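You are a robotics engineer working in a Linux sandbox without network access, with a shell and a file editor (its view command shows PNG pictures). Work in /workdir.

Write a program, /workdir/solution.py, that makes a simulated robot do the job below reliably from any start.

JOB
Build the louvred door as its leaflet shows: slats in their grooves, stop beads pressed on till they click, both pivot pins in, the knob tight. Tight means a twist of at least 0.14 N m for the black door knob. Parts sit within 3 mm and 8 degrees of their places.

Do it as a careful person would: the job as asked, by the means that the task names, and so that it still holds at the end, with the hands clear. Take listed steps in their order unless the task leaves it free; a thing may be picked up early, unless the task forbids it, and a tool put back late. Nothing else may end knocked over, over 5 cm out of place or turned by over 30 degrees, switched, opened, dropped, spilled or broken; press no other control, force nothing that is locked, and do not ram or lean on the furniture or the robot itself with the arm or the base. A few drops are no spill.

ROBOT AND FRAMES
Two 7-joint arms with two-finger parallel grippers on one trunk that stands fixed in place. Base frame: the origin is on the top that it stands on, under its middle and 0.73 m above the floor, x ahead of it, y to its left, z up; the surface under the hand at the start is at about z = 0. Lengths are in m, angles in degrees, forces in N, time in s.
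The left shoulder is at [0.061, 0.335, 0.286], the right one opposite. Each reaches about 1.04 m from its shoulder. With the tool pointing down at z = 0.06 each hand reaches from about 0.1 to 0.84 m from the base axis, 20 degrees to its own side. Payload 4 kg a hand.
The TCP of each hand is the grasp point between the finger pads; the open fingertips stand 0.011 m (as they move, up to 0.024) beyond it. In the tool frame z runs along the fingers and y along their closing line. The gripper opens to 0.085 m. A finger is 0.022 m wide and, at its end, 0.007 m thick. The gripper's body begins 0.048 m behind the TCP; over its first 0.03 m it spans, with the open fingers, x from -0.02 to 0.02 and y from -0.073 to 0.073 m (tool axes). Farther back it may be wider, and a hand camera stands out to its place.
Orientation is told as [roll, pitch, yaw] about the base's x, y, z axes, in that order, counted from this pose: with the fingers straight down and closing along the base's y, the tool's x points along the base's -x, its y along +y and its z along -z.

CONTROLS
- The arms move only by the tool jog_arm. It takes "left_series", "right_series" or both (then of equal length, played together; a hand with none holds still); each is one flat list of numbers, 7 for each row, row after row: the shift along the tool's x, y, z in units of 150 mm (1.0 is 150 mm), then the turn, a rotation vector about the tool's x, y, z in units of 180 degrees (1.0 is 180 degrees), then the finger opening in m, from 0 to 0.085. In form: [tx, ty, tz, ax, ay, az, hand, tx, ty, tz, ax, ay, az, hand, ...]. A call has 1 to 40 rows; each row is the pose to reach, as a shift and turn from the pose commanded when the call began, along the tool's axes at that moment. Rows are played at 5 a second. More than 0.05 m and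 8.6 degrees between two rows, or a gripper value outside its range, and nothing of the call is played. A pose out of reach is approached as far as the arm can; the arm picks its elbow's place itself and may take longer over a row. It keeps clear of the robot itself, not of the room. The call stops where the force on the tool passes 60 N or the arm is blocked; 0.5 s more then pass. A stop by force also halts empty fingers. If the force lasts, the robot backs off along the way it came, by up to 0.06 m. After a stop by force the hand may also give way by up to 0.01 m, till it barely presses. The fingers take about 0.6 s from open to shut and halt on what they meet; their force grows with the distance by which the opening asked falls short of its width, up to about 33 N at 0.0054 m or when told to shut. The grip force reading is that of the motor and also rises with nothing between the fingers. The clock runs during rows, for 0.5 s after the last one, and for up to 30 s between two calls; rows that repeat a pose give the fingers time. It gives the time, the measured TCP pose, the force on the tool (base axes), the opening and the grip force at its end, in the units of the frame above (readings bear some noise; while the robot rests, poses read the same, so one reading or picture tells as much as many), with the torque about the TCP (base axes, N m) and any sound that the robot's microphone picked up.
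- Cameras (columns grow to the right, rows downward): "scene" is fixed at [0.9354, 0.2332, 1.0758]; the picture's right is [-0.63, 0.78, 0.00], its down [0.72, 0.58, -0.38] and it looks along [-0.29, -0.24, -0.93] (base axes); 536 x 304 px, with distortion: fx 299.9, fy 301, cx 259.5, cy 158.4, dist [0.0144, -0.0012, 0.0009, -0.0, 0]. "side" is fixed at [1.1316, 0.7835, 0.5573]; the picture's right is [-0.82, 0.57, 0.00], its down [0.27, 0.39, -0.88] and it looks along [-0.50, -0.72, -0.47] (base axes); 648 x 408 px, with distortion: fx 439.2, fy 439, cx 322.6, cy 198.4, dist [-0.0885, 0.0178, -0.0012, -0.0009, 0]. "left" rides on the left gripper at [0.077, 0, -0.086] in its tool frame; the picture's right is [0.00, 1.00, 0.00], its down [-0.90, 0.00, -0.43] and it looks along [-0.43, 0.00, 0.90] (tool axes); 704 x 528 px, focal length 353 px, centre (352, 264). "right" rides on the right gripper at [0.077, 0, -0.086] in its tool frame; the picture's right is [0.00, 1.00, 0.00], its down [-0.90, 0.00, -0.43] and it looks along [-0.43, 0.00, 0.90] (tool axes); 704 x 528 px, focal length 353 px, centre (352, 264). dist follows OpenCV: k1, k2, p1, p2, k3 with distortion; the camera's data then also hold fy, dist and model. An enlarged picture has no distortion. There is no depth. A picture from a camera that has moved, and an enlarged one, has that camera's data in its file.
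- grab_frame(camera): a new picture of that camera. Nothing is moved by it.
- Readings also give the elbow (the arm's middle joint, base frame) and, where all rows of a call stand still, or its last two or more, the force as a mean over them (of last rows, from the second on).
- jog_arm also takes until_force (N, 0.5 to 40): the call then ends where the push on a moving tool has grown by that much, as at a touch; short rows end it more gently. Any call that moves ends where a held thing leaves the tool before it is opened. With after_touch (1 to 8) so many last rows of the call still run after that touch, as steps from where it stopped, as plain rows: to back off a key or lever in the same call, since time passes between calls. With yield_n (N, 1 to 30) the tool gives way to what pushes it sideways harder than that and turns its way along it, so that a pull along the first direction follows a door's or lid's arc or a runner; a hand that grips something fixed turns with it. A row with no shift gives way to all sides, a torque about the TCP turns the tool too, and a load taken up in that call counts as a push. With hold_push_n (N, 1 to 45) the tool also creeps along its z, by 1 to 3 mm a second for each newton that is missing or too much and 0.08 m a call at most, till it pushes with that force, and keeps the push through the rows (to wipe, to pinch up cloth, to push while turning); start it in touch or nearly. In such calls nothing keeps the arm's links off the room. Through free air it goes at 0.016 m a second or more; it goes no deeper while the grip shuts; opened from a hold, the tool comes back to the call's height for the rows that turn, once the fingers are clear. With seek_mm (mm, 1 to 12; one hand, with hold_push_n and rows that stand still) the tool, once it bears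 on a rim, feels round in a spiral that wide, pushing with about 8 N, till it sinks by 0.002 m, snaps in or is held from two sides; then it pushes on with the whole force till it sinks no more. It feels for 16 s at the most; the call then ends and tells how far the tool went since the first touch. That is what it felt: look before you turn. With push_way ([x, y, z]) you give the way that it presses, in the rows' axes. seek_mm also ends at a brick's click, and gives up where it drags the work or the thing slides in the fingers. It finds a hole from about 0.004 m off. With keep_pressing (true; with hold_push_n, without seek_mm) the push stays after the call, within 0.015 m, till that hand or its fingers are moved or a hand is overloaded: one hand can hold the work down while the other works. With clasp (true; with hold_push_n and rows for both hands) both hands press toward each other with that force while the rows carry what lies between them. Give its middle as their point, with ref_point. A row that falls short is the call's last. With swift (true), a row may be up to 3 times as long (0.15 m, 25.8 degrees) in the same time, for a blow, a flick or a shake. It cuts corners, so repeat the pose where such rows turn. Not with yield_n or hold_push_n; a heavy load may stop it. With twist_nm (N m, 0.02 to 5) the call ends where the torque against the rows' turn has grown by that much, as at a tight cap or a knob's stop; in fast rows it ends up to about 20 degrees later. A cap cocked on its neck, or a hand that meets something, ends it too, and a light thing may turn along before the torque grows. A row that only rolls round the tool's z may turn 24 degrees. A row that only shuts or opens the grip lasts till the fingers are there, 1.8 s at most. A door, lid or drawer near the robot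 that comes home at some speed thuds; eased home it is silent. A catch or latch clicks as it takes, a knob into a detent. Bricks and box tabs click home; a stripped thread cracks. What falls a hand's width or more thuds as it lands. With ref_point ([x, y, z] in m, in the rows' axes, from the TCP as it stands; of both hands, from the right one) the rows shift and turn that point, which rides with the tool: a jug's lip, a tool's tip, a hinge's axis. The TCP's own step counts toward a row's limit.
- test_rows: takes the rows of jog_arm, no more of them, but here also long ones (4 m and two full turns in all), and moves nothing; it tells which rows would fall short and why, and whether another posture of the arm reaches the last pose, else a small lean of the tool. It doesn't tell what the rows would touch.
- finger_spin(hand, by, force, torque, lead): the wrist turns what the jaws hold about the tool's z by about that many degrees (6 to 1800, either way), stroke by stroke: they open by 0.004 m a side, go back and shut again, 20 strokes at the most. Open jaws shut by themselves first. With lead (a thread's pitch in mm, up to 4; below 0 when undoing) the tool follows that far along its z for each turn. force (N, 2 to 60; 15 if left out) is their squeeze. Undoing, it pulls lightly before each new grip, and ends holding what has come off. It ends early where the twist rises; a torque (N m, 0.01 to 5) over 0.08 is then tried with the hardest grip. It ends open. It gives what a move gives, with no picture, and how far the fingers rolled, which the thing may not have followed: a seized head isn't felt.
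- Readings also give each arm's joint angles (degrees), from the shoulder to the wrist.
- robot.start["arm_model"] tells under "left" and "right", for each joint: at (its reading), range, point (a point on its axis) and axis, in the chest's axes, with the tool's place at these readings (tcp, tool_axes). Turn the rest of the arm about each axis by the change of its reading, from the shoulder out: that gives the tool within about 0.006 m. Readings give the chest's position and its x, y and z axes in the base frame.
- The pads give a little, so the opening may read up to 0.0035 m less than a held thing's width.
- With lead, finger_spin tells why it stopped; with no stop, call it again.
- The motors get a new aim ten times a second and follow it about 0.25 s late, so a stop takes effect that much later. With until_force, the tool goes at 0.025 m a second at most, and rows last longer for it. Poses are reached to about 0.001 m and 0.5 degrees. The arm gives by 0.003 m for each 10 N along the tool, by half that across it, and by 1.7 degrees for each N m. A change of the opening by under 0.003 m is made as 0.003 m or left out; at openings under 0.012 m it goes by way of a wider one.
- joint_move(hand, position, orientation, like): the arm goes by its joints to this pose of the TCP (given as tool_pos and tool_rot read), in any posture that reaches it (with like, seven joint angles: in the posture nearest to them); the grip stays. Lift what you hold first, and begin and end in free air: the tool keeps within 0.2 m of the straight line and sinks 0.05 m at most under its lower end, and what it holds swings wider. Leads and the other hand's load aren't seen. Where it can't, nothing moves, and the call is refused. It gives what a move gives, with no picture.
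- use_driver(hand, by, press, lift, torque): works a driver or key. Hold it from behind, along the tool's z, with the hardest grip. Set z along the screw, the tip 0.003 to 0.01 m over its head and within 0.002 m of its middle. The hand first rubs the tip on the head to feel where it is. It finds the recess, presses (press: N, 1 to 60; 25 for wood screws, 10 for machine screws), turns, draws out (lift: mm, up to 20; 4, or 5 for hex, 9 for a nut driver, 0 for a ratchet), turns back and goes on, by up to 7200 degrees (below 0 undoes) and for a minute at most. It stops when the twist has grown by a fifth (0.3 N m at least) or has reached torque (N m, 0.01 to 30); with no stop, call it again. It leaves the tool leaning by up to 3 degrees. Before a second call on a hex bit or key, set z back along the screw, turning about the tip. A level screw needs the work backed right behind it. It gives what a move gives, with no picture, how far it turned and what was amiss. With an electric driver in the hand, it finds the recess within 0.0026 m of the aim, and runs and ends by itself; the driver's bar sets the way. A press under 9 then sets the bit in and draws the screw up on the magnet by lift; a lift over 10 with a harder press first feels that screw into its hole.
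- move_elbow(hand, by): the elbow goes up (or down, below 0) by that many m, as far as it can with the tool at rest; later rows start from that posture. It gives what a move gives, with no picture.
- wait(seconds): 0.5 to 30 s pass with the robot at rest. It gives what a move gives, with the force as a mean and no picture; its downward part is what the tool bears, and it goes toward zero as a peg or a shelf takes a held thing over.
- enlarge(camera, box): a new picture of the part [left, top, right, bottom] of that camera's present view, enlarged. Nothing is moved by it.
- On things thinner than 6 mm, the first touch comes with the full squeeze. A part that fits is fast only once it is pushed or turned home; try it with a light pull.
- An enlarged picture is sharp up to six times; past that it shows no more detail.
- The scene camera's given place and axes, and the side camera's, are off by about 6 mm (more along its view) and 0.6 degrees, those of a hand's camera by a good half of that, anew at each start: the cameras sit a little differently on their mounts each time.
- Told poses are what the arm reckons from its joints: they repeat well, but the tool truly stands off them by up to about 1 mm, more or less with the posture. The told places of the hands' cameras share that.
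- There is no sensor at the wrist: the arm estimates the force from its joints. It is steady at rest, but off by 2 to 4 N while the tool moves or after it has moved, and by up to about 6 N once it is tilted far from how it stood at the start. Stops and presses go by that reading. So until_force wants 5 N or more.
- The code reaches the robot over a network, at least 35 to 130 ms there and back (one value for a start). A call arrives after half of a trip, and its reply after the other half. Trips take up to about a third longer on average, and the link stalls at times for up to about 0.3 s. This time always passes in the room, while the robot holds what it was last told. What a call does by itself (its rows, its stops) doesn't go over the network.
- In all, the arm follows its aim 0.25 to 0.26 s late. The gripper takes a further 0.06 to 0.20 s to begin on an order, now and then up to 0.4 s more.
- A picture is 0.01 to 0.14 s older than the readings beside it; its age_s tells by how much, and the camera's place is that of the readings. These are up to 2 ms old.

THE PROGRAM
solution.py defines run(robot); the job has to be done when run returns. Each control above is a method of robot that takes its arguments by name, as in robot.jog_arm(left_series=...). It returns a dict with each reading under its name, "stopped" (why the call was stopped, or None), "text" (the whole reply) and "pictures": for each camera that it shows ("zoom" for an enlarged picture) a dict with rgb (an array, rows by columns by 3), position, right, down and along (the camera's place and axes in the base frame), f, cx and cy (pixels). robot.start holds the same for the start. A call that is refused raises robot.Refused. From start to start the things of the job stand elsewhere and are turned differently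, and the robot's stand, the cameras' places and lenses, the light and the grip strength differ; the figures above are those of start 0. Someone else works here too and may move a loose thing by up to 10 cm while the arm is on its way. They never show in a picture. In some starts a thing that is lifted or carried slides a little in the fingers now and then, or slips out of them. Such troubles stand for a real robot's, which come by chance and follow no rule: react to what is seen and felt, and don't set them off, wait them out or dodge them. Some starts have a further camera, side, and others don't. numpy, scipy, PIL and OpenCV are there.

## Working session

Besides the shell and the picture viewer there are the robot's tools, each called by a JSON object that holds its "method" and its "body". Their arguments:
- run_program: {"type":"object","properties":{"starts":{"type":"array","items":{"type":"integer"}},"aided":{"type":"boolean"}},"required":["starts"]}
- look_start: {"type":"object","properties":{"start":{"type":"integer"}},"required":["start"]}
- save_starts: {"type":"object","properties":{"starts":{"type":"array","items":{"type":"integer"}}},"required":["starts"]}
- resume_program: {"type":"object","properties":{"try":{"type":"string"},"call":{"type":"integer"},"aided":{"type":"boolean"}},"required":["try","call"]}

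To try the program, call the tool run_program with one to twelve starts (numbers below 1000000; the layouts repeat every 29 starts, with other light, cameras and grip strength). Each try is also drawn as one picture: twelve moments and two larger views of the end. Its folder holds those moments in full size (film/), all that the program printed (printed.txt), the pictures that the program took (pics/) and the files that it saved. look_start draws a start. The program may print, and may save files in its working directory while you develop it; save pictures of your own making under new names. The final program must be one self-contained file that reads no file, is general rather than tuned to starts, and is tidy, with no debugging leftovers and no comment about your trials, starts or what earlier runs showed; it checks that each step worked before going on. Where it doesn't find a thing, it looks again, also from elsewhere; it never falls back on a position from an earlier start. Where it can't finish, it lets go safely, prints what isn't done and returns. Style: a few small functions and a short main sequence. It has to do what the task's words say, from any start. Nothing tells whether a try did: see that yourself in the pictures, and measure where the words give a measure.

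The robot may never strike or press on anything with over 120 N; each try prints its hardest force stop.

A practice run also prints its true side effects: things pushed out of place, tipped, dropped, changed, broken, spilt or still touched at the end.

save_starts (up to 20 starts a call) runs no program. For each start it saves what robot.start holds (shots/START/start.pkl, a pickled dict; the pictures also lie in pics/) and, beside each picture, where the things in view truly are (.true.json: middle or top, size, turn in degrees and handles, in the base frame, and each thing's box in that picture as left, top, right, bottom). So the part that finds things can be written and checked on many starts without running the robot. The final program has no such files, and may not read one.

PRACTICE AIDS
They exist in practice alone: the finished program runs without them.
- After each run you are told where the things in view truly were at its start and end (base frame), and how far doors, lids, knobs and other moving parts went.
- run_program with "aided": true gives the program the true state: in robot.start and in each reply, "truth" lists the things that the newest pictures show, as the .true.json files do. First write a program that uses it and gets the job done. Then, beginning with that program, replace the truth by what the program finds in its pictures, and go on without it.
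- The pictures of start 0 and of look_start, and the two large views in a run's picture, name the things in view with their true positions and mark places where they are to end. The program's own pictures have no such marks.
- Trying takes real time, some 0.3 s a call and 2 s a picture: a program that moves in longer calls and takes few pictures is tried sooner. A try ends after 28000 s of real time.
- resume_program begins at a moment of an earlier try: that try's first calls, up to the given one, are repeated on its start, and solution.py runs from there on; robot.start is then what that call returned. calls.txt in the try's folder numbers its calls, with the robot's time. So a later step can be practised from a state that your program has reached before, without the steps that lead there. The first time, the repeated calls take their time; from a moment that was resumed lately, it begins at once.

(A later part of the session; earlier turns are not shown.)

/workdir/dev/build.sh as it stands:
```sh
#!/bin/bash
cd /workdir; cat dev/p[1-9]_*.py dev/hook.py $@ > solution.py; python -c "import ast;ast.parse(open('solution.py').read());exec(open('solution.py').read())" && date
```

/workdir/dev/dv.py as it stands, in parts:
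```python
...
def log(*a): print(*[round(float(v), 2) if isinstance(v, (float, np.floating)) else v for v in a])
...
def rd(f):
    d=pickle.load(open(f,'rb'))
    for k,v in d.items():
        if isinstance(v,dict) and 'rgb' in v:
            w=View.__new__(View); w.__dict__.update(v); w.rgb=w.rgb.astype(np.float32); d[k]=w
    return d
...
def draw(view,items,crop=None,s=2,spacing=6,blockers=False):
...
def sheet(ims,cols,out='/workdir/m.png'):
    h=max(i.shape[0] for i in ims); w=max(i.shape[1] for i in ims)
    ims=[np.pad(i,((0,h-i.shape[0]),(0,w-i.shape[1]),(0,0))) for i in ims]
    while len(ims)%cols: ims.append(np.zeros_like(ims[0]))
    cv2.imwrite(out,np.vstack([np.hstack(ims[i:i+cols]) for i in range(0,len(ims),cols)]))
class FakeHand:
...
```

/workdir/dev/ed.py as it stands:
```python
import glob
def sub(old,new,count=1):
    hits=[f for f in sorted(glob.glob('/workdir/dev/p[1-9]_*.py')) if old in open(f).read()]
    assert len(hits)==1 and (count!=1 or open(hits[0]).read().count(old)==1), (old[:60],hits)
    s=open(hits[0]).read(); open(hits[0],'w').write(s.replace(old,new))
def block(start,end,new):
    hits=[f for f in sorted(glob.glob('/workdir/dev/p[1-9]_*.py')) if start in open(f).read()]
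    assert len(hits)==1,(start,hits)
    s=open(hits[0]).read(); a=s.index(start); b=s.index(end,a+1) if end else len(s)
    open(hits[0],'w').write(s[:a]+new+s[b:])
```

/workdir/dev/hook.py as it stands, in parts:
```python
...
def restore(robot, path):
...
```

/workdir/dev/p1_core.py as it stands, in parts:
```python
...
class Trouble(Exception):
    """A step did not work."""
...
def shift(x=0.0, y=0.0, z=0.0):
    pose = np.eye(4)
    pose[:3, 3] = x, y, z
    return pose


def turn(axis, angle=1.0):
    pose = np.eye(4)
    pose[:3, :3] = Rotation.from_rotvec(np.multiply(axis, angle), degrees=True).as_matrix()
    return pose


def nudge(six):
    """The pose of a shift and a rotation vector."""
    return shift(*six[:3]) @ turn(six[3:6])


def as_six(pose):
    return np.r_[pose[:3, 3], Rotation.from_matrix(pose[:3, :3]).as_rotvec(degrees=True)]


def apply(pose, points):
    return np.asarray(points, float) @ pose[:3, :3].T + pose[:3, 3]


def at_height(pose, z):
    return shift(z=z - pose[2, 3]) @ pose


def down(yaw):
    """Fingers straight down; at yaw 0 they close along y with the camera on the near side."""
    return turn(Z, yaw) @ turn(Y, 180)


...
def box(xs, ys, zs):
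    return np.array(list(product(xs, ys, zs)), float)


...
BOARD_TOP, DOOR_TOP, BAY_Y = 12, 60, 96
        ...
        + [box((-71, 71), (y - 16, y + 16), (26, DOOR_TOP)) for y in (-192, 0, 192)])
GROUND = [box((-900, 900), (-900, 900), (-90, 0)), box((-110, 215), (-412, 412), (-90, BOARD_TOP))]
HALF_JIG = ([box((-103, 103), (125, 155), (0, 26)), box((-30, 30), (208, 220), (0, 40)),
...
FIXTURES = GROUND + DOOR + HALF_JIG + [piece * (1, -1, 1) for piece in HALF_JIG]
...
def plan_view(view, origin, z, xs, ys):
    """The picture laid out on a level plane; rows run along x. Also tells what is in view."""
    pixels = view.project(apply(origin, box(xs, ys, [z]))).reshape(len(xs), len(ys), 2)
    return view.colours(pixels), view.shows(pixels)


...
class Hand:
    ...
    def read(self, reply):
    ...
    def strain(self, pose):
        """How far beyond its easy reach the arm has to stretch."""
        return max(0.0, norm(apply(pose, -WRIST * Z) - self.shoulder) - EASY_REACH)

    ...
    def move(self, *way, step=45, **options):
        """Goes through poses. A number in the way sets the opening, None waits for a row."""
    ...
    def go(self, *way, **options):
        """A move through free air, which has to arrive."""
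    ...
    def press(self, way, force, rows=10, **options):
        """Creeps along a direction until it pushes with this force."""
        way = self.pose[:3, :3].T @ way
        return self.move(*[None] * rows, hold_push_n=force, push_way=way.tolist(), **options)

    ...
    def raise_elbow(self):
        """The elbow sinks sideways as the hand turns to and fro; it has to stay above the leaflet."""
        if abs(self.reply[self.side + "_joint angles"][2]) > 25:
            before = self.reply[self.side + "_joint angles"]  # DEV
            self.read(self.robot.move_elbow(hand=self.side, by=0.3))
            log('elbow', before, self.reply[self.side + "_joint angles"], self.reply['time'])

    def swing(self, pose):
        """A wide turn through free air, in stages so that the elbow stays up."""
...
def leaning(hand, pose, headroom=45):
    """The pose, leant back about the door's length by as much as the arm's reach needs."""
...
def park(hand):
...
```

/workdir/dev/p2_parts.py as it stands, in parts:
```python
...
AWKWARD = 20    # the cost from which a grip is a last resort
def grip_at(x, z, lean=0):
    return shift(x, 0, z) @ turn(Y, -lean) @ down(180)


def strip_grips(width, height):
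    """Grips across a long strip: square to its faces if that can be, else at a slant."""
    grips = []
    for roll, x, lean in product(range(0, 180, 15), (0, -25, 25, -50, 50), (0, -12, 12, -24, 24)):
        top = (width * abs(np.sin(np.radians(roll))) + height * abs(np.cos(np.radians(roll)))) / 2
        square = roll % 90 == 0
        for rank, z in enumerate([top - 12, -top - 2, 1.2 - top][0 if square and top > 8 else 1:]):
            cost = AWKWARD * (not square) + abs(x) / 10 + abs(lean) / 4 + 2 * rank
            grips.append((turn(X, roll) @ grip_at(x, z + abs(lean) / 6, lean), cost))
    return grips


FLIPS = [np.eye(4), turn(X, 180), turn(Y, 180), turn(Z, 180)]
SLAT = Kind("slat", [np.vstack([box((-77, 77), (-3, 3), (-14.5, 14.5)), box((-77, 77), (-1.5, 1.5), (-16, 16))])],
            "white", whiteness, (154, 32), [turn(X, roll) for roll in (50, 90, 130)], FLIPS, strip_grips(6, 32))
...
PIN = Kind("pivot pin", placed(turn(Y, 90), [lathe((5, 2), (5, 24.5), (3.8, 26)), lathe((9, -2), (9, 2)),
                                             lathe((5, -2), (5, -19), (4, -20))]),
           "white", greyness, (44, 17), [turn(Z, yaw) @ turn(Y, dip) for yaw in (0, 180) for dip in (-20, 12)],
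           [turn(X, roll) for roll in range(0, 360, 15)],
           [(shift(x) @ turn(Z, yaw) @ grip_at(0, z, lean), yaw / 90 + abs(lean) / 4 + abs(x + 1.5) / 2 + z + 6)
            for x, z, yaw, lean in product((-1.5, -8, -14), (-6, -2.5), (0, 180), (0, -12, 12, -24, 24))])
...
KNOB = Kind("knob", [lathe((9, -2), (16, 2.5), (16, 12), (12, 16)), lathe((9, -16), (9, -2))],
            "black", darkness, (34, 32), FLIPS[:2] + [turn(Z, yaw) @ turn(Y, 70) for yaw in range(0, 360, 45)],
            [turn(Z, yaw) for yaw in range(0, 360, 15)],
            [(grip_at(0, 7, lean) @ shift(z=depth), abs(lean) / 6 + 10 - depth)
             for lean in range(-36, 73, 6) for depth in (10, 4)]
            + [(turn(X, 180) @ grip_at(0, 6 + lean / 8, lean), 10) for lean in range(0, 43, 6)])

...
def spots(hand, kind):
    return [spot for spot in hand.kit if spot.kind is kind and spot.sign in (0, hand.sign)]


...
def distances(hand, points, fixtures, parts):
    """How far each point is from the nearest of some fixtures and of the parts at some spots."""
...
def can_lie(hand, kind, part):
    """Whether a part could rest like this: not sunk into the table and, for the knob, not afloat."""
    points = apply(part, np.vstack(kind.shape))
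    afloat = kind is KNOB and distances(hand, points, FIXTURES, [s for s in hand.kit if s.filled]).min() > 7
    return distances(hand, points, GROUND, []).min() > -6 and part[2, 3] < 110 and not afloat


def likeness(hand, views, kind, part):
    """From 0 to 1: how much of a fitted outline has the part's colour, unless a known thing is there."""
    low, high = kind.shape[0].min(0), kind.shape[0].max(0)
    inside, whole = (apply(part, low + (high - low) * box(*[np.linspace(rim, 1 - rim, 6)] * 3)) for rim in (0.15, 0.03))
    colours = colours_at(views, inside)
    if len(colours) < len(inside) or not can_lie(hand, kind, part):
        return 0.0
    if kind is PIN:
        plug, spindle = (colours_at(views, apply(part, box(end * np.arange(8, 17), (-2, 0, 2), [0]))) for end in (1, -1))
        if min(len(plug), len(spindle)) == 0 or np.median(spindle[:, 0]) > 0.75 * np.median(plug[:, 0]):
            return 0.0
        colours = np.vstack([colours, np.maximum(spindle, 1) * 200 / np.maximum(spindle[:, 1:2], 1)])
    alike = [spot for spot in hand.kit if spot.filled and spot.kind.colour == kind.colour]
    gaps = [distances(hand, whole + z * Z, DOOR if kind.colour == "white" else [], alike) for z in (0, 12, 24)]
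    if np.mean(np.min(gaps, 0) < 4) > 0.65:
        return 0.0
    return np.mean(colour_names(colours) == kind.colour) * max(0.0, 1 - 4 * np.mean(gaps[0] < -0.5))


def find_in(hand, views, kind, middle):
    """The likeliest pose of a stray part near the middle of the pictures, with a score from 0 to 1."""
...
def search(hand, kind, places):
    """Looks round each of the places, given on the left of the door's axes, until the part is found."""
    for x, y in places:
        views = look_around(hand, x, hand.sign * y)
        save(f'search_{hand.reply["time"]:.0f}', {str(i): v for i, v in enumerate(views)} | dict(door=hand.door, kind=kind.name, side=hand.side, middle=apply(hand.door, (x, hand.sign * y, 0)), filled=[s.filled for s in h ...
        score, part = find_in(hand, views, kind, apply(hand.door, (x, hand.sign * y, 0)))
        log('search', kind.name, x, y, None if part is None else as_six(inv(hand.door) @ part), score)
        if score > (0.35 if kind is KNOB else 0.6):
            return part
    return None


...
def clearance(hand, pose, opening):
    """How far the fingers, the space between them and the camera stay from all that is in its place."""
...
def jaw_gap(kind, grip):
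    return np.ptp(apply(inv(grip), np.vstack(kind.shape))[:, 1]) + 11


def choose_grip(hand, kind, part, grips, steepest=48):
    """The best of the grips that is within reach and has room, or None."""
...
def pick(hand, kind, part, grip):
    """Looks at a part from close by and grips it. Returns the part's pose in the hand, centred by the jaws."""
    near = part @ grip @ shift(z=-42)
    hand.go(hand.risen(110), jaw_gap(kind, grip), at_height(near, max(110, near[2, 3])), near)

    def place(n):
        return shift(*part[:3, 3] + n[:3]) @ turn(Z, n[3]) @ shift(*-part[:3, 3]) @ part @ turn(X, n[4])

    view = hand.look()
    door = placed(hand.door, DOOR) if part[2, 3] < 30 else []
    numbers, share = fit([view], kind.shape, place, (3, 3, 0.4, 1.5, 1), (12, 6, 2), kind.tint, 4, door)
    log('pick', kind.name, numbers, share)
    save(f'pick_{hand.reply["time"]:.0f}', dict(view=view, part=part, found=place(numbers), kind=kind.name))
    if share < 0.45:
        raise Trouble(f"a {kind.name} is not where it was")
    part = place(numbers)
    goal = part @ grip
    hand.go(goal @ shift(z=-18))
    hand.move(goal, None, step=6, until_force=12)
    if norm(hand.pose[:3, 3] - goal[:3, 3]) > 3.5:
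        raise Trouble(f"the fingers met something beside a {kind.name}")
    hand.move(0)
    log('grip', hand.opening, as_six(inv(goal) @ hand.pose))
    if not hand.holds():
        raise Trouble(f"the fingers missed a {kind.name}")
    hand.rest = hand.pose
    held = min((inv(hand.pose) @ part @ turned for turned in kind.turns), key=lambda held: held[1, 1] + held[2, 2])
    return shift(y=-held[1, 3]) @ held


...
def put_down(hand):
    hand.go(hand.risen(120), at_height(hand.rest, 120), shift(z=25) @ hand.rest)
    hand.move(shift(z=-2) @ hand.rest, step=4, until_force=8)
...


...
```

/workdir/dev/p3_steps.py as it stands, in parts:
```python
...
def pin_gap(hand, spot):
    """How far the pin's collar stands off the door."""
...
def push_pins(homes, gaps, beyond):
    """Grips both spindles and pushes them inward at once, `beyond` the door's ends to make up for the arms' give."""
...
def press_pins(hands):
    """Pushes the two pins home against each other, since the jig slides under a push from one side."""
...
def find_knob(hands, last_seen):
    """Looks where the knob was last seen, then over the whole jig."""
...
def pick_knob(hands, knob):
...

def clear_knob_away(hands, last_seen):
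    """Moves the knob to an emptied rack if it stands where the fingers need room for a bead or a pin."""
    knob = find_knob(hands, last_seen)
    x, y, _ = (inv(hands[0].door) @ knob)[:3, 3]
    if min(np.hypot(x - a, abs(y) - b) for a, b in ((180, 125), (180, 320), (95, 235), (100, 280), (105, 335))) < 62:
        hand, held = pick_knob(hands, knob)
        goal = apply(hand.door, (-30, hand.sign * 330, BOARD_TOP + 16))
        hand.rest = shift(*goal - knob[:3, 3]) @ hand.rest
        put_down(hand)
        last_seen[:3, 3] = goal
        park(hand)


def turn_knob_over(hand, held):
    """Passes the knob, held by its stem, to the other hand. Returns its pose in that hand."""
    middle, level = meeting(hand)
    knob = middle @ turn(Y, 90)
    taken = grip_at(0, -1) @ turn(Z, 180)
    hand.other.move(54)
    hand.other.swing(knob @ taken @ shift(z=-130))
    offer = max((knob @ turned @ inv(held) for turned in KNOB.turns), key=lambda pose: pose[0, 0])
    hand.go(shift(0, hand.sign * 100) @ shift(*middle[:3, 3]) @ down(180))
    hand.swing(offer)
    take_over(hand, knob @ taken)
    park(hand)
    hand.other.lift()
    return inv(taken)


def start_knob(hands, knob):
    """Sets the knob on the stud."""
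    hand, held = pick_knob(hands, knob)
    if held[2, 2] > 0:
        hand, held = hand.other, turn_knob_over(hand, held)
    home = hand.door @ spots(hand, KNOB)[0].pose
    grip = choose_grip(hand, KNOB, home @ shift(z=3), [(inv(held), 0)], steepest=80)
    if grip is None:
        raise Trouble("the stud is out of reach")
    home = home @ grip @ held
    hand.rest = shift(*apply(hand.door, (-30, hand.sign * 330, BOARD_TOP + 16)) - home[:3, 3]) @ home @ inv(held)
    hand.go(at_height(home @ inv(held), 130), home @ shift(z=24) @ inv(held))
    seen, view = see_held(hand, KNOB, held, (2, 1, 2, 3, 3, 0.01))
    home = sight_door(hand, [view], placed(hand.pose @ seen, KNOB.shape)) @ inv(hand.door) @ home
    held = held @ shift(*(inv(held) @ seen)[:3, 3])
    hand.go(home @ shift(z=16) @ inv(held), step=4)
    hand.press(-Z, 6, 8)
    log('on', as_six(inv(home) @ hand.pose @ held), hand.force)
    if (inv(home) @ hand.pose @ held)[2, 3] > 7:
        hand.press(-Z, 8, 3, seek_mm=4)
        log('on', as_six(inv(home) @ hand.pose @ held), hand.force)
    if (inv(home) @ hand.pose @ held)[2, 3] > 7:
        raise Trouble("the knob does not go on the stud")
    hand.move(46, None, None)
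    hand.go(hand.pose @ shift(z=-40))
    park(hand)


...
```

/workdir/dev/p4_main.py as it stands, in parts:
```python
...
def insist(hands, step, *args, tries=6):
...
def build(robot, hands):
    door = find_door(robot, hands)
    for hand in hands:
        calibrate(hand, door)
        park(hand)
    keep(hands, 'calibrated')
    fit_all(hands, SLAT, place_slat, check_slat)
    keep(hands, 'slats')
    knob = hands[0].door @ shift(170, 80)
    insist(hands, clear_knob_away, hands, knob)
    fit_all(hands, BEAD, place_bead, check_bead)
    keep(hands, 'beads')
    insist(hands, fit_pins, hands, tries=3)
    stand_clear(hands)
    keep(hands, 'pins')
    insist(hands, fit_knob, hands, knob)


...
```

View /workdir/m.png

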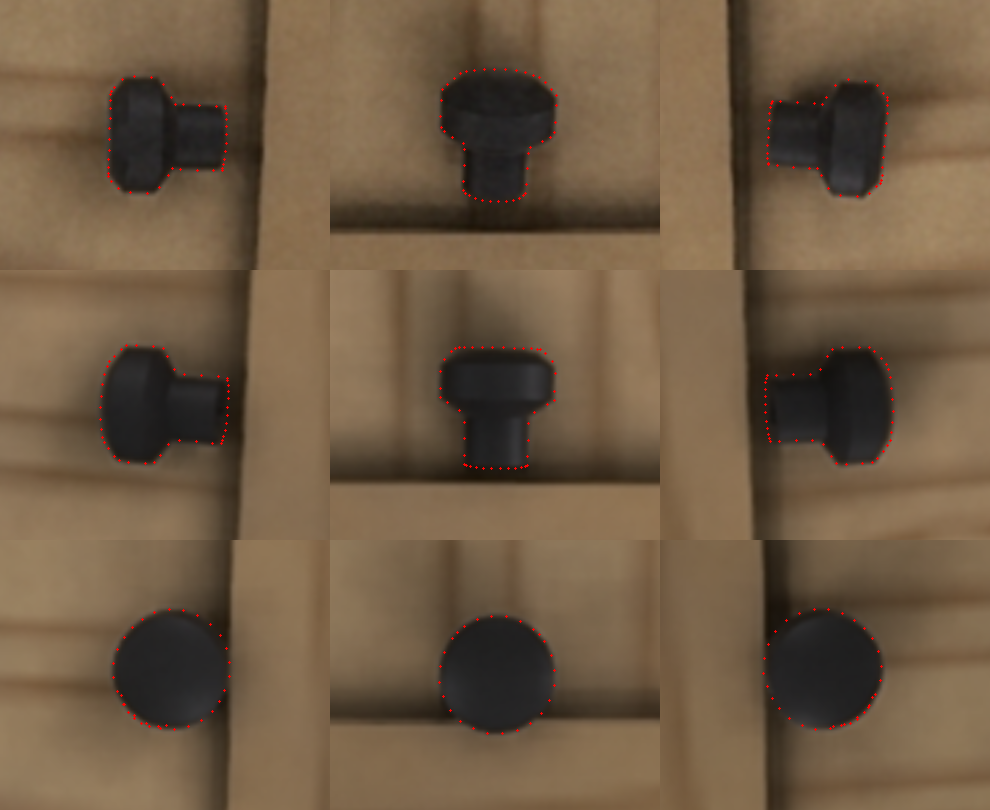

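```bash
cd /workdir; sed -n '/held thing left/,$p' runs/027_start63/log.txt | grep -v '^swing\|^park\|^elbow\|^door' | sed 's/  */ /g' | cut -c1-200 | head -24; cat > dev/t24.py <<'EOF'
exec(open('/workdir/dev/dv.py').read())
key=lambda f:int(f.split('_')[-1][:-4])
f=sorted(glob.glob(f'/workdir/runs/027_start63/search_*'),key=key)[1]
d=rd(f); p=d['door']@nudge([-35.43,-447.62,5.13,95.07,4.67,5.33])
ims=[]
top=[box((-110,215),(-412,412),(11.9,12))]
for i in range(3):
    ims.append(draw(d[str(i)],[(SLAT.shape,p),([box((-110,215),ys,(11.9,12)) for ys in ((-412,-300),)],d['door'])],s=1))
f=sorted(glob.glob(f'/workdir/runs/027_start63/pick_*'),key=key)[-2]
d2=rd(f); ims.append(draw(d2['view'],[(SLAT.shape,d2['found']),([box((-110,215),ys,(11.9,12)) for ys in ((-412,-300),)],d['door'])],s=1))
sheet(ims,2)
EOF
python dev/t24.py
```

```text
 ! right 268.2 ['stopped in row 4 (right hand): the held thing left the tool; the commanded pose is now the measured one'] [-0.6 -2.5 -1.5] [-2.5, 24.2, 3.5, 119.4, 6.9, 14.5, 0.2]
the right hand was stopped: stopped in row 4 (right hand): the held thing left the tool; the commanded pose is now the measured one; trying again
== fit_next ['right', 'slat', '', ''] 276.1
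search slat 0 230 [ -35.23 -458.06 5.43 95.19 6.11 6.9 ] 0.98
pick slat [-0.39 -0.76 -1.41 -0.87 -2.09] 0.97
grip 0.0 [ 0.88 1.72 -3.1 -0.31 0.23 0.22]
the fingers missed a slat; trying again
 ! right 311.9 ['stopped in row 3 (right hand): the held thing left the tool; the commanded pose is now the measured one'] [0.7 0.1 0.2] [-18.7, 39.4, 4.4, 87.2, -7.3, 54.2, 33.5]
== fit_next ['right', 'slat', '', ''] 315.7
search slat 0 230 [ -35.43 -447.62 5.13 95.07 4.67 5.33] 0.96
pick slat [-0.37 -0.02 -0.92 -0.74 -2.52] 0.96
 ! right 349.6 ["stopped in row 5 (right hand): the force on the tool changed by as much as was asked; the commanded pose now lies on the row's line, as far along as the tool got"] [ 0.7 -1.9 2.1] [-2
the fingers met something beside a slat; trying again
== fit_next ['right', 'slat', '', ''] 356.8
search slat 0 230 [ -35.69 -446.29 6.35 95.6 4.61 5.83] 0.94
pick slat [-0.16 -1.39 -2.07 -0.97 -2.06] 0.97
the fingers met something beside a slat; trying again
== fit_next ['right', 'slat', '', ''] 395.8
search slat 0 230 [ -35.82 -448.1 4.56 94.86 4.68 5.08] 0.95
pick slat [-0.65 0.53 -0.84 -0.56 -3.15] 0.98
 ! right 426.1 ["stopped in row 4 (right hand): the force on the tool changed by as much as was asked; the commanded pose now lies on the row's line, as far along as the tool got"] [ 0.1 -0.4 3.2] [-1
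the fingers met something beside a slat; trying again
== fit_next ['right', 'slat', '', ''] 433.5
search slat 0 230 [ -35.86 -449.03 3.38 94.69 4.66 4.71] 0.94
```

View /workdir/m.png

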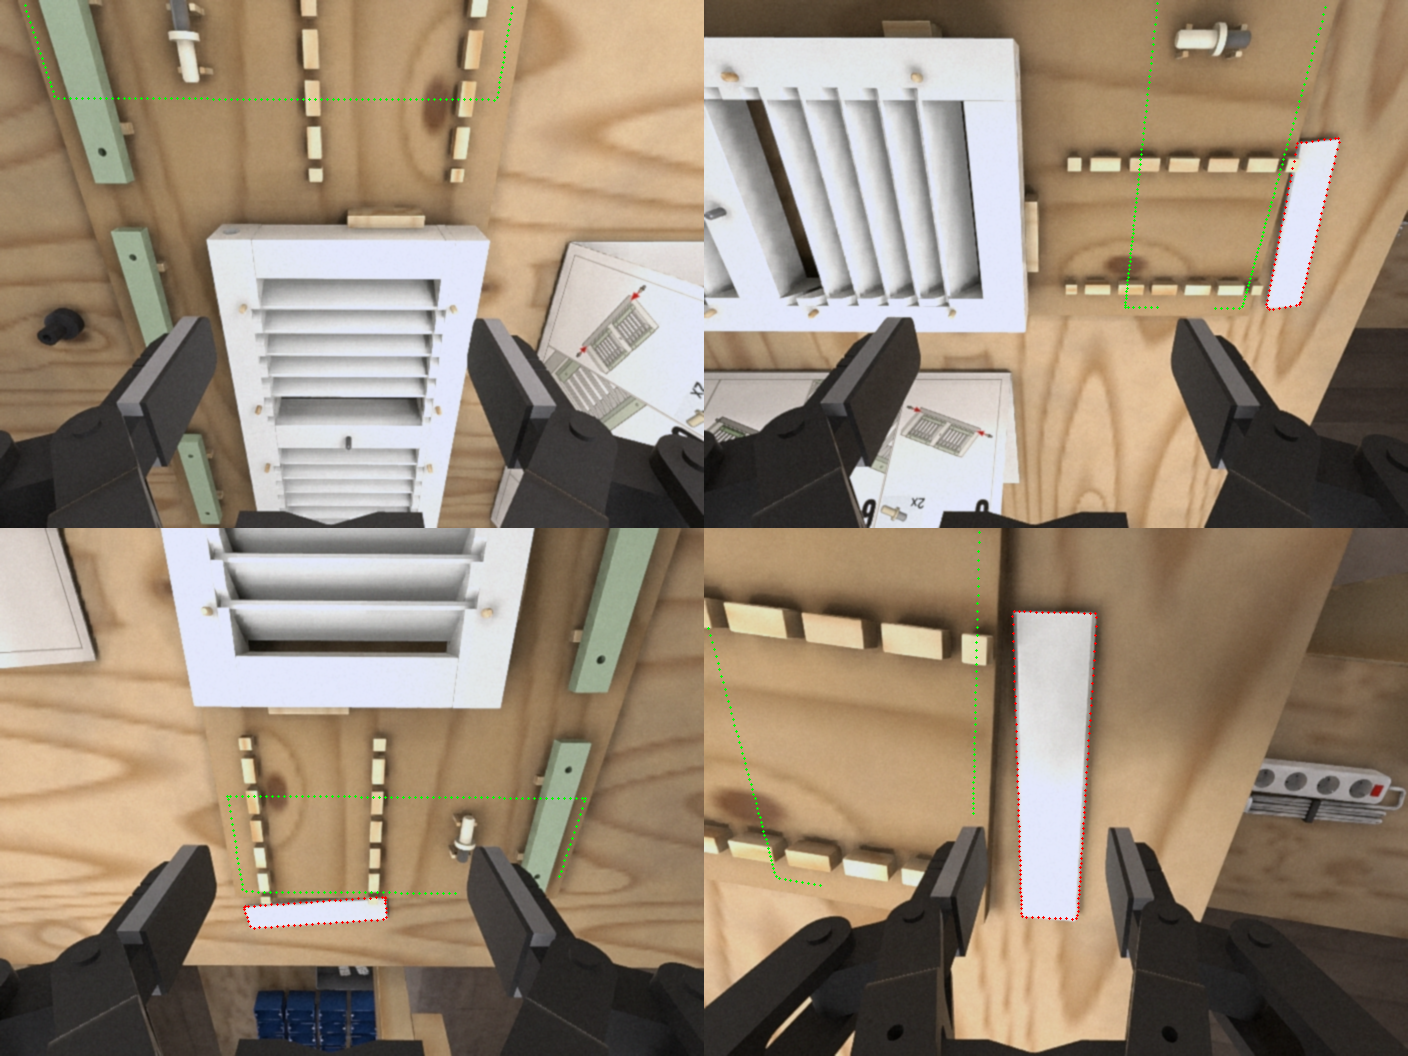

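```bash
cd /workdir; cat > dev/t25.py <<'EOF'
exec(open('/workdir/dev/dv.py').read())
key=lambda f:int(f.split('_')[-1][:-4])
ims=[]
def pv(v,door,x0,y0,z=12):
    xs,ys=np.arange(x0-30,x0+30,.2),np.arange(y0-30,y0+30,.2)
    rgb,seen=plan_view(v,door,z,xs,ys); im=np.clip(rgb*1.3,0,255).astype(np.uint8)[:,:,::-1].copy()
    for k in range(0,300,50):
        im[k,::6]=(0,0,255); im[::6,k]=(0,0,255)
    im[150,:]=(255,0,0); im[:,150]=(255,0,0)
    cv2.putText(im,f'{x0},{y0}',(4,14),0,.5,(255,255,255)); return im
f=sorted(glob.glob(f'/workdir/runs/027_start63/search_*'),key=key)[1]; d=rd(f)
d2=rd(sorted(glob.glob(f'/workdir/runs/027_start63/pick_*'),key=key)[-2])
ims+=[pv(d2['view'],d['door'],-20,-421),pv(d2['view'],d['door'],-115,-421),pv(d['1'],d['door'],-115,-330)]
f=sorted(glob.glob(f'/workdir/runs/027_start86/search_*'),key=key)[-1]; d=rd(f)
ims+=[pv(d[k],d['door'],220,20) for k in '012']
sheet(ims,3)
EOF
python dev/t25.py
```

```text
(no output)
```

View /workdir/m.png

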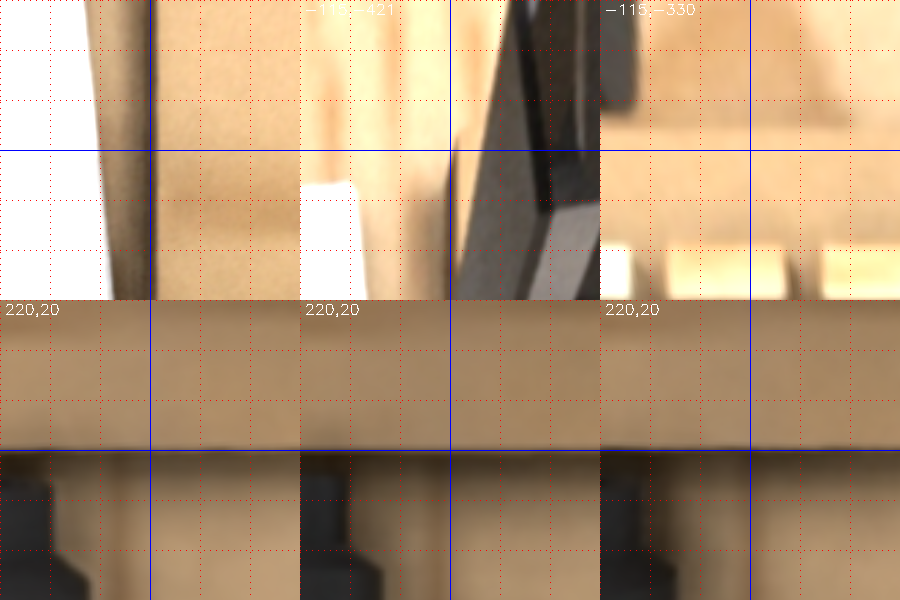

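```bash
cd /workdir; cat > /tmp/e4.py <<'EOF'
import sys; sys.path.insert(0,'/workdir/dev')
from ed import sub, block
sub('box((-110, 215), (-412, 412), (-90, BOARD_TOP))','box((-120, 220), (-420, 420), (-90, BOARD_TOP))')
sub('''            grips.append((turn(X, roll) @ grip_at(x, z + abs(lean) / 6, lean), cost))
''','''            grips += [(turn(X, roll) @ shift(y=y) @ grip_at(x, z + abs(lean) / 6, lean), cost + 2 * abs(y))
                      for y in ((0, -3.5, 3.5) if square else (0,))]
''')
sub('''FLIPS[:2] + [turn(Z, yaw) @ turn(Y, 70) for yaw in range(0, 360, 45)],
''','''
            FLIPS[:2] + [turn(Z, yaw) @ turn(Y, tilt) for yaw in range(0, 360, 45) for tilt in (70, 90)],
''')
sub('''(34, 32), 
''','''(34, 32),
''')
sub('''            [(grip_at(0, 7, lean) @ shift(z=depth), abs(lean) / 6 + 10 - depth)
             for lean in range(-36, 73, 6) for depth in (10, 4)]
''','''            [(grip_at(0, 7, lean) @ shift(z=depth), AWKWARD * (lean > 66) + abs(lean) / 6 + 10 - depth)
             for lean in range(-36, 127, 6) for depth in (10, 4)]
''')
sub('''    afloat = kind is KNOB and distances(hand, points, FIXTURES, [s for s in hand.kit if s.filled]).min() > 7
''','''    foot = np.r_[part[:2, 3], points[:, 2].min()]
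    afloat = kind is KNOB and distances(hand, foot[None], FIXTURES, [s for s in hand.kit if s.filled])[0] > 7
''')
sub('''def likeness(''','''def lies_flat(hand, kind, part):
    """Whether it is a slat on its face on the table or the board."""
    return kind is SLAT and abs(part[2, 1]) > 0.985 and distances(hand, part[None, :3, 3], GROUND, [])[0] < 7


def levelled(hand, slat):
    """A slat that lies flat, without the error that pictures leave in its tilt and height."""
    height = distances(hand, slat[None, :3, 3], GROUND, [])[0]
    tilt = np.degrees(np.cross(slat[:3, 1] * np.sign(slat[2, 1]), Z))
    return shift(*slat[:3, 3] + (3 - height) * Z) @ turn(tilt) @ shift(*-slat[:3, 3]) @ slat


def likeness(''')
sub('''        if score > (0.35 if kind is KNOB else 0.6):
            return part
''','''        if score > (0.35 if kind is KNOB else 0.6):
            return levelled(hand, part) if lies_flat(hand, kind, part) else part
''')
sub('''    hand.move(0)
    log('grip',''','''    if lies_flat(hand, kind, part):
        hand.press(-Z, 6, 6)
    hand.move(0)
    log('grip',''')
block('def clear_knob_away(','def turn_knob_over(','''def lay_knob_aside(hand, held, last_seen):
    """Puts the knob down in an emptied rack; one that lies on its side gets its crown turned outward."""
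    knob = hand.rest @ held
    height = knob[2, 3] - apply(knob, np.vstack(KNOB.shape))[:, 2].min()
    goal = apply(hand.door, (-30, hand.sign * 330, BOARD_TOP + height))
    rests = [shift(*goal) @ turn(Z, yaw) @ shift(*-knob[:3, 3]) @ hand.rest for yaw in range(-90, 91, 15)]
    hand.rest = max(rests, key=lambda rest: hand.sign * (rest @ held)[1, 2] + 0.3 * rest[0, 0] - 9 * (rest[0, 0] < -0.7))
    hand.swing(at_height(hand.rest, 140))
    put_down(hand)
    last_seen[:3, 3] = goal


def clear_knob_away(hands, last_seen):
    """Moves the knob if it stands where the fingers need room for a bead or a pin."""
    knob = find_knob(hands, last_seen)
    x, y, _ = (inv(hands[0].door) @ knob)[:3, 3]
    if min(np.hypot(x - a, abs(y) - b) for a, b in ((180, 125), (180, 320), (95, 235), (100, 280), (105, 335))) < 62:
        hand, held = pick_knob(hands, knob)
        lay_knob_aside(hand, held, last_seen)
        park(hand)


''')
sub('''def start_knob(hands, knob):
    """Sets the knob on the stud."""
    hand, held = pick_knob(hands, knob)
''','''def start_knob(hands, knob, last_seen):
    """Sets the knob on the stud."""
    hand, held = pick_knob(hands, knob)
    if -0.36 < held[2, 2] < 0.66:
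        lay_knob_aside(hand, held, last_seen)
        raise Trouble("the knob had to be laid down for a better grip")
''')
sub("        start_knob(hands, knob)\n","        start_knob(hands, knob, last_seen)\n")
sub("    insist(hands, fit_knob, hands, knob)\n","    insist(hands, fit_knob, hands, knob, tries=8)\n")
EOF
python /tmp/e4.py; cat > dev/t26.py <<'EOF'
exec(open('/workdir/dev/dv.py').read())
key=lambda f:int(f.split('_')[-1][:-4])
def show(h,kind,p,grips):
    t=time.time(); g=choose_grip(h,kind,p,grips)
    if g is None: print('   none'); return
    pose=p@g; print('   grip',as_six(inv(h.door)@pose@inv(down(180))).round(0),'rel',round(inv(g)[2,2],2),'room',round(clearance(h,pose,jaw_gap(kind,g)),1),'strain',round(h.strain(at_height(pose,110))),round(time.time()-t,1),'s')
for s in (81,86,102):
    fs=[g for g in sorted(glob.glob(f'/workdir/runs/027_start{s}/search_*'),key=key) if rd(g)['kind']=='knob']
    for f in fs[:2]:
        d=rd(f); h=FakeHand(d); t=time.time(); sc,p=find_in(h,[d[k] for k in '012'],KNOB,d['middle']); print(s,round(sc,2),as_six(inv(h.door)@p).round(1),round(time.time()-t,1))
        for side in ('left','right'):
            d['side']=side; show(FakeHand(d),KNOB,p,KNOB.grips)
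for f,six in zip(sorted(glob.glob(f'/workdir/runs/027_start63/search_*'),key=key),([-35.23,-458.06,5.43,95.19,6.11,6.9],[-35.43,-447.62,5.13,95.07,4.67,5.33],[-35.69,-446.29,6.35,95.6,4.61,5.83])):
    d=rd(f); h=FakeHand(d); p=d['door']@nudge(six); print(lies_flat(h,SLAT,p),as_six(inv(h.door)@levelled(h,p))); show(h,SLAT,levelled(h,p),SLAT.grips)
EOF
python dev/t26.py
```

```text
81 0.79 [247.3  11.2  12.5  -2.6  70.9  -9.7] 14.3
   grip [255.  10.  11.  -8. -19.  -5.] rel -0.0 room 3.7 strain 0 0.1 s
   grip [257.  11.  12.   6. -43.  -4.] rel 0.41 room 0.8 strain 0 0.1 s
81 0.83 [247.   11.4  13.    2.1  73.1  -2.2] 19.0
   grip [255.  11.  11.  -0. -23.  -3.] rel 0.1 room 6.9 strain 0 0.1 s
   grip [257.  11.  12.  -1. -47.  -3.] rel 0.5 room 4.1 strain 0 0.1 s
86 0.71 [241.1 -10.6  13.7  -0.1  86.    0.8] 16.5
   grip [250. -10.  10.   1. -22.   0.] rel 0.31 room 6.1 strain 0 0.2 s
   grip [250. -10.  10.   1. -22.   0.] rel 0.31 room 6.1 strain 0 0.1 s
86 0.72 [240.5  -9.6  16.6   0.6  84.9  -0.8] 21.7
   grip [251. -10.   8.  -0. -23.  -1.] rel 0.31 room 3.6 strain 0 0.1 s
   grip [251. -10.   8.  -0. -23.  -1.] rel 0.31 room 3.6 strain 0 0.1 s
102 0.81 [234.8   4.6  14.8  -0.8  -0.7 -89.9] 19.6
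   grip [237.   5.  12.  -1. -12.   0.] rel -0.98 room 4.6 strain 0 0.0 s
   grip [239.   5.  13.  -1. -24.   0.] rel -0.91 room 6.0 strain 2 0.1 s
102 0.83 [234.7   4.3  14.8  -4.8  -0.3 -23.8] 15.7
   grip [239.   4.  13.  -6. -24.  -8.] rel -0.91 room 3.8 strain 0 0.1 s
   grip [240.   5.  13.  -3. -29.   7.] rel -0.87 room 3.5 strain 0 0.1 s
True [ -35.23 -458.06    3.     89.84    6.42    6.43]
   grip [ -35. -458.    1.    0.   -0.    8.] rel 0.0 room 1.2 strain 0 0.3 s
True [ -35.43 -447.62    3.     89.91    4.94    4.94]
   grip [ -60. -454.    1.    0.   -0.    6.] rel 0.0 room 1.2 strain 0 0.8 s
True [ -35.69 -446.29    3.     89.9     5.15    5.16]
   grip [ -60. -453.    1.    0.   -0.    7.] rel 0.0 room 1.0 strain 0 0.8 s
```

```bash
cd /workdir; cat > /tmp/e5.py <<'EOF'
import sys; sys.path.insert(0,'/workdir/dev')
from ed import sub, block
sub('''    hand.rest = max(rests, key=lambda rest: hand.sign * (rest @ held)[1, 2] + 0.3 * rest[0, 0] - 9 * (rest[0, 0] < -0.7))
''','''    hand.rest = max((rest for rest in rests if rest[0, 0] > -0.7),
                    key=lambda rest: (rest @ held)[:2, 2] @ (-0.3, hand.sign) + 0.2 * rest[0, 0])
''')
sub("for yaw in range(-90, 91, 15)]\n    hand.rest","for yaw in range(-120, 121, 15)]\n    hand.rest")
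EOF
python /tmp/e5.py; grep -n "left_series.*right_series\|right_series.*left_series" runs/027_start84/calls.txt | cut -c1-200; grep -n KEEP runs/027_start84/log.txt; sed -n 345,375p runs/027_start84/calls.txt | cut -c1-110; cat dev/run_h.py | head -40
```

```text
13:KEEP calibrated 69.3
116:KEEP slats 281.0
167:KEEP beads 433.6
216:KEEP pins 533.4
345 512.5 s jog_arm
346 514.5 s jog_arm
347 514.7 s grab_frame
348 516.8 s jog_arm
349 516.8 s grab_frame
350 517.8 s jog_arm
351 519.4 s jog_arm
352 520.9 s jog_arm
353 522.5 s jog_arm
354 525.5 s jog_arm
355 526.5 s jog_arm
356 528.0 s jog_arm
357 529.6 s jog_arm
358 531.1 s jog_arm
359 533.4 s jog_arm
360 534.4 s jog_arm
361 535.3 s jog_arm
362 538.7 s jog_arm
363 538.8 s grab_frame
364 540.0 s move_elbow
365 543.3 s jog_arm
366 543.4 s grab_frame
367 546.7 s jog_arm
368 546.8 s grab_frame
369 547.7 s jog_arm
370 549.3 s jog_arm
371 550.8 s jog_arm
372 552.4 s jog_arm
373 564.4 s jog_arm
374 565.3 s jog_arm
375 568.6 s jog_arm


def _run(robot):
    s0 = pickle.load(open('/workdir/shots/0/start.pkl', 'rb'))
    robot.start.setdefault('arm_model', s0['arm_model'])
    robot.start['pictures'] = {**s0['pictures'], **robot.start.get('pictures', {})}
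    hand = Hand(robot, 'left', lay_out_kit()); hand.grip = 0
    import glob
    f = max((f for f in glob.glob('/workdir/runs/023_start4/held_*') if int(f.split('_')[-1][:-4]) < robot.start['time']), key=lambda f: int(f.split('_')[-1][:-4]))
    d = pickle.load(open(f, 'rb'))
    home = d['door'] @ next(s for s in spots(hand, PIN) if s.in_door).pose
    print('GAVE', as_six(inv(home) @ hand.pose @ d['held']), hand.force)
    r = hand.press(home[:3, 0], 7, 3, seek_mm=3)
    print('GAVE', as_six(inv(home) @ hand.pose @ d['held']), hand.force, r['time'], r['stopped'])
    hand.move(30, None); hand.go(shift(z=25) @ hand.pose)
```

```bash
cd /workdir; sed -n 325,345p runs/027_start84/calls.txt | tr '\n' ';'; cat > dev/run_i.py <<'EOF'


def _run(robot):
    hands = restore(robot, '/workdir/runs/027_start84/beads.pkl')
    for s in hands[0].kit: s.filled = s.in_door and s.kind is not KNOB
    for h in hands: h.grip = 60
    homes = {hand: next(spot for spot in spots(hand, PIN) if spot.in_door) for hand in hands}
    def truth():
        r = robot.grab_frame(camera='scene')
        return [(t.get('middle')) for t in r.get('truth', []) if 'pin' in str(t.get('name', t))]
    gaps = {hand: pin_gap(hand, spot) for hand, spot in homes.items()}
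    print('GAVE gaps', gaps.values(), truth())
    for hand, spot in homes.items():
        spindle = leaning(hand, hand.door @ spot.pose @ grip_at(-15.5 - gaps[hand], -6), 25)
        hand.go(26, shift(z=30) @ spindle, shift(z=12) @ spindle)
        hand.go(spindle, 0, None, step=6, until_force=12)
    def state(tag, r):
        for h in hands: h.read(r)
        print('GAVE', tag, [round(as_six(inv(h.door @ s.pose) @ h.pose)[0], 1) for h, s in homes.items()], [h.force[1] for h in hands], r['stopped'], [l for l in r['text'].splitlines() if l.startswith(('heard', 'hardest'))], truth())
    state('start', robot.wait(seconds=0.5))
    for d in (4, 4, 4, 4, 4, 4):
        series = {}
        for hand, spot in homes.items():
            push = hand.pose[:3, :3].T @ (hand.door @ spot.pose)[:3, 0] * d / 150
            series[hand.side + "_series"] = [n for k in range(1, 7) for n in (*push * min(k / 4, 1), 0, 0, 0, 0)]
        state(d, robot.jog_arm(**series))
    for hand in hands: hand.move(26, None)
    for hand in hands: hand.go(shift(z=35) @ hand.pose)
    print('GAVE gaps', [pin_gap(hand, spot) for hand, spot in homes.items()], truth())
EOF
dev/build.sh dev/run_i.py
```

```text
325 478.0 s jog_arm;326 478.0 s grab_frame;327 479.1 s jog_arm;328 480.6 s jog_arm;329 482.1 s jog_arm;330 483.7 s jog_arm;331 486.2 s jog_arm;332 490.3 s jog_arm;333 490.3 s grab_frame;334 494.4 s jog_arm;335 494.4 s grab_frame;336 496.7 s jog_arm;337 498.0 s jog_arm;338 500.0 s jog_arm;339 501.3 s jog_arm;340 506.1 s jog_arm;341 507.5 s jog_arm;342 509.3 s jog_arm;343 510.5 s jog_arm;344 511.6 s jog_arm;345 512.5 s jog_arm;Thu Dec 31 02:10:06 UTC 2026
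```

{"method": "resume_program", "body": {"try": "runs/027_start84", "call": 335, "aided": true}}

```text
start 84: the program crashed; ended at 530 s after 34 calls; force stops 0; side effects: none; picture: runs/028_start84/film.png
truly, at the start (base frame, m): white louvre slat middle [0.555, -0.246, 0.028], turned -180.0 degrees; white louvre slat middle [0.555, -0.276, 0.028], turned -180.0 degrees; white louvre slat middle [0.555, -0.306, 0.028], turned -180.0 degrees; white louvre slat middle [0.555, -0.336, 0.028], turned -180.0 degrees; white louvre slat middle [0.555, -0.366, 0.028], turned -180.0 degrees; white louvre slat middle [0.555, -0.396, 0.028], turned -180.0 degrees; white louvre slat middle [0.555, 0.266, 0.028], turned -180.0 degrees; white louvre slat middle [0.555, 0.296, 0.028], turned -180.0 degrees; white louvre slat middle [0.555, 0.326, 0.028], turned -180.0 degrees; white louvre slat middle [0.555, 0.356, 0.028], turned -180.0 degrees; white louvre slat middle [0.555, 0.386, 0.028], turned -180.0 degrees; white louvre slat middle [0.555, 0.416, 0.028], turned -180.0 degrees; pivot pin middle [0.691, -0.324, 0.029], turned 0.0 degrees; pivot pin middle [0.691, 0.344, 0.029], turned 180.0 degrees; green stop bead middle [0.765, -0.31, 0.025], turned 90.0 degrees; green stop bead middle [0.765, -0.115, 0.025], turned 90.0 degrees
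truly, at the end (base frame, m): white louvre slat middle [0.584, -0.141, 0.045], turned 90.0 degrees; white louvre slat middle [0.584, -0.117, 0.045], turned 90.0 degrees; white louvre slat middle [0.584, -0.093, 0.046], turned 90.0 degrees; white louvre slat middle [0.584, -0.069, 0.047], turned 90.0 degrees; white louvre slat middle [0.585, -0.045, 0.047], turned 90.0 degrees; white louvre slat middle [0.585, -0.021, 0.048], turned 90.0 degrees; white louvre slat middle [0.586, 0.051, 0.05], turned 90.0 degrees; white louvre slat middle [0.585, 0.075, 0.05], turned 90.0 degrees; white louvre slat middle [0.585, 0.099, 0.051], turned 90.0 degrees; white louvre slat middle [0.586, 0.123, 0.052], turned 90.0 degrees; white louvre slat middle [0.586, 0.147, 0.052], turned 90.0 degrees; white louvre slat middle [0.586, 0.171, 0.053], turned 90.0 degrees; pivot pin middle [0.674, -0.195, 0.044], turned -2.0 degrees; pivot pin middle [0.678, 0.222, 0.055], turned -174.0 degrees; green stop bead middle [0.667, -0.082, 0.07], turned 89.0 degrees; green stop bead middle [0.501, -0.081, 0.068], turned 89.0 degrees
GAVE gaps dict_values([np.float64(11.2835952271233), np.float64(9.2011901602975)]) [None, None]
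GAVE start [np.float64(-26.8), np.float64(-25.2)] [np.float64(0.2), np.float64(-2.8)] None [] [None, None]
GAVE 4 [np.float64(-25.3), np.float64(-24.3)] [np.float64(4.0), np.float64(-4.9)] None [] [None, None]
GAVE 4 [np.float64(-24.2), np.float64(-23.3)] [np.float64(7.3), np.float64(-7.9)] None [] [None, None]
GAVE 4 [np.float64(-23.5), np.float64(-22.1)] [np.float64(9.1), np.float64(-11.3)] None [] [None, None]
GAVE 4 [np.float64(-21.9), np.float64(-20.5)] [np.float64(12.0), np.float64(-13.9)] None [] [None, None]
GAVE 4 [np.float64(-16.7), np.float64(-15.2)] [np.float64(11.2), np.float64(-12.9)] None [] [None, None]
GAVE 4 [np.float64(-16.6), np.float64(-15.1)] [np.float64(14.7), np.float64(-17.4)] None [] [None, None]

Traceback (most recent call last):
  File "solution.py", line 1344, in run
    try: _run(robot)
         ~~~~^^^^^^^
  File "solution.py", line 1376, in _run
    print('GAVE gaps', [pin_gap(hand, spot) for hand, spot in homes.items()], truth())
                        ~~~~~~~^^^^^^^^^^^^
  File "solution.py", line 1041, in pin_gap
    raise Trouble("a pivot pin is not in its hole")
<run_path>.Trouble: a pivot pin is not in its hole
```

```bash
cd /workdir; cat > /tmp/e6.py <<'EOF'
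import sys; sys.path.insert(0,'/workdir/dev')
from ed import sub, block
block('def push_pins(','def press_pins(','''def push_pins(homes, gaps, beyond):
    """Grips both spindles and pushes at once. The arms give, so they aim `beyond` the end and ease off again."""
    series = {}
    for hand, spot in homes.items():
        home, gap = hand.door @ spot.pose, gaps[hand]
        spindle = leaning(hand, home @ grip_at(-15.5 - gap, -6), 25)
        hand.raise_elbow()
        hand.go(26, shift(z=30) @ spindle, shift(z=12) @ spindle)
        hand.go(spindle, step=6, until_force=12)
        inward = hand.pose[:3, :3].T @ home[:3, 0] / 150
        depths = np.interp(range(31), (2, 16, 21, 26), (0, gap + beyond, gap + beyond, gap))
        series[hand.side + "_series"] = [n for row, depth in enumerate(depths)
                                         for n in (*inward * depth, 0, 0, 0, 0.026 * (row > 28))]
    starts = {hand: hand.pose for hand in homes}
    reply = hand.robot.jog_arm(**series)
    for hand in homes:
        hand.read(reply)
    log('pushed', [as_six(inv(hand.door @ spot.pose) @ hand.pose)[:3] for hand, spot in homes.items()], [hand.force for hand in homes], [hand.opening for hand in homes], hand.heard, reply['stopped'])
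    for hand in homes:
        hand.move(26, None)
    for hand, start in starts.items():
        hand.go(start, shift(z=35) @ start)


''')
sub("for beyond in (6.5, 9.5, 11, None):","for beyond in (13, 20, 28, None):")
sub("if max(gaps.values()) < 1.5:","if max(gaps.values()) < 1.8:")
EOF
python /tmp/e6.py; dev/build.sh
```

```text
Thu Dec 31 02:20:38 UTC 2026
```

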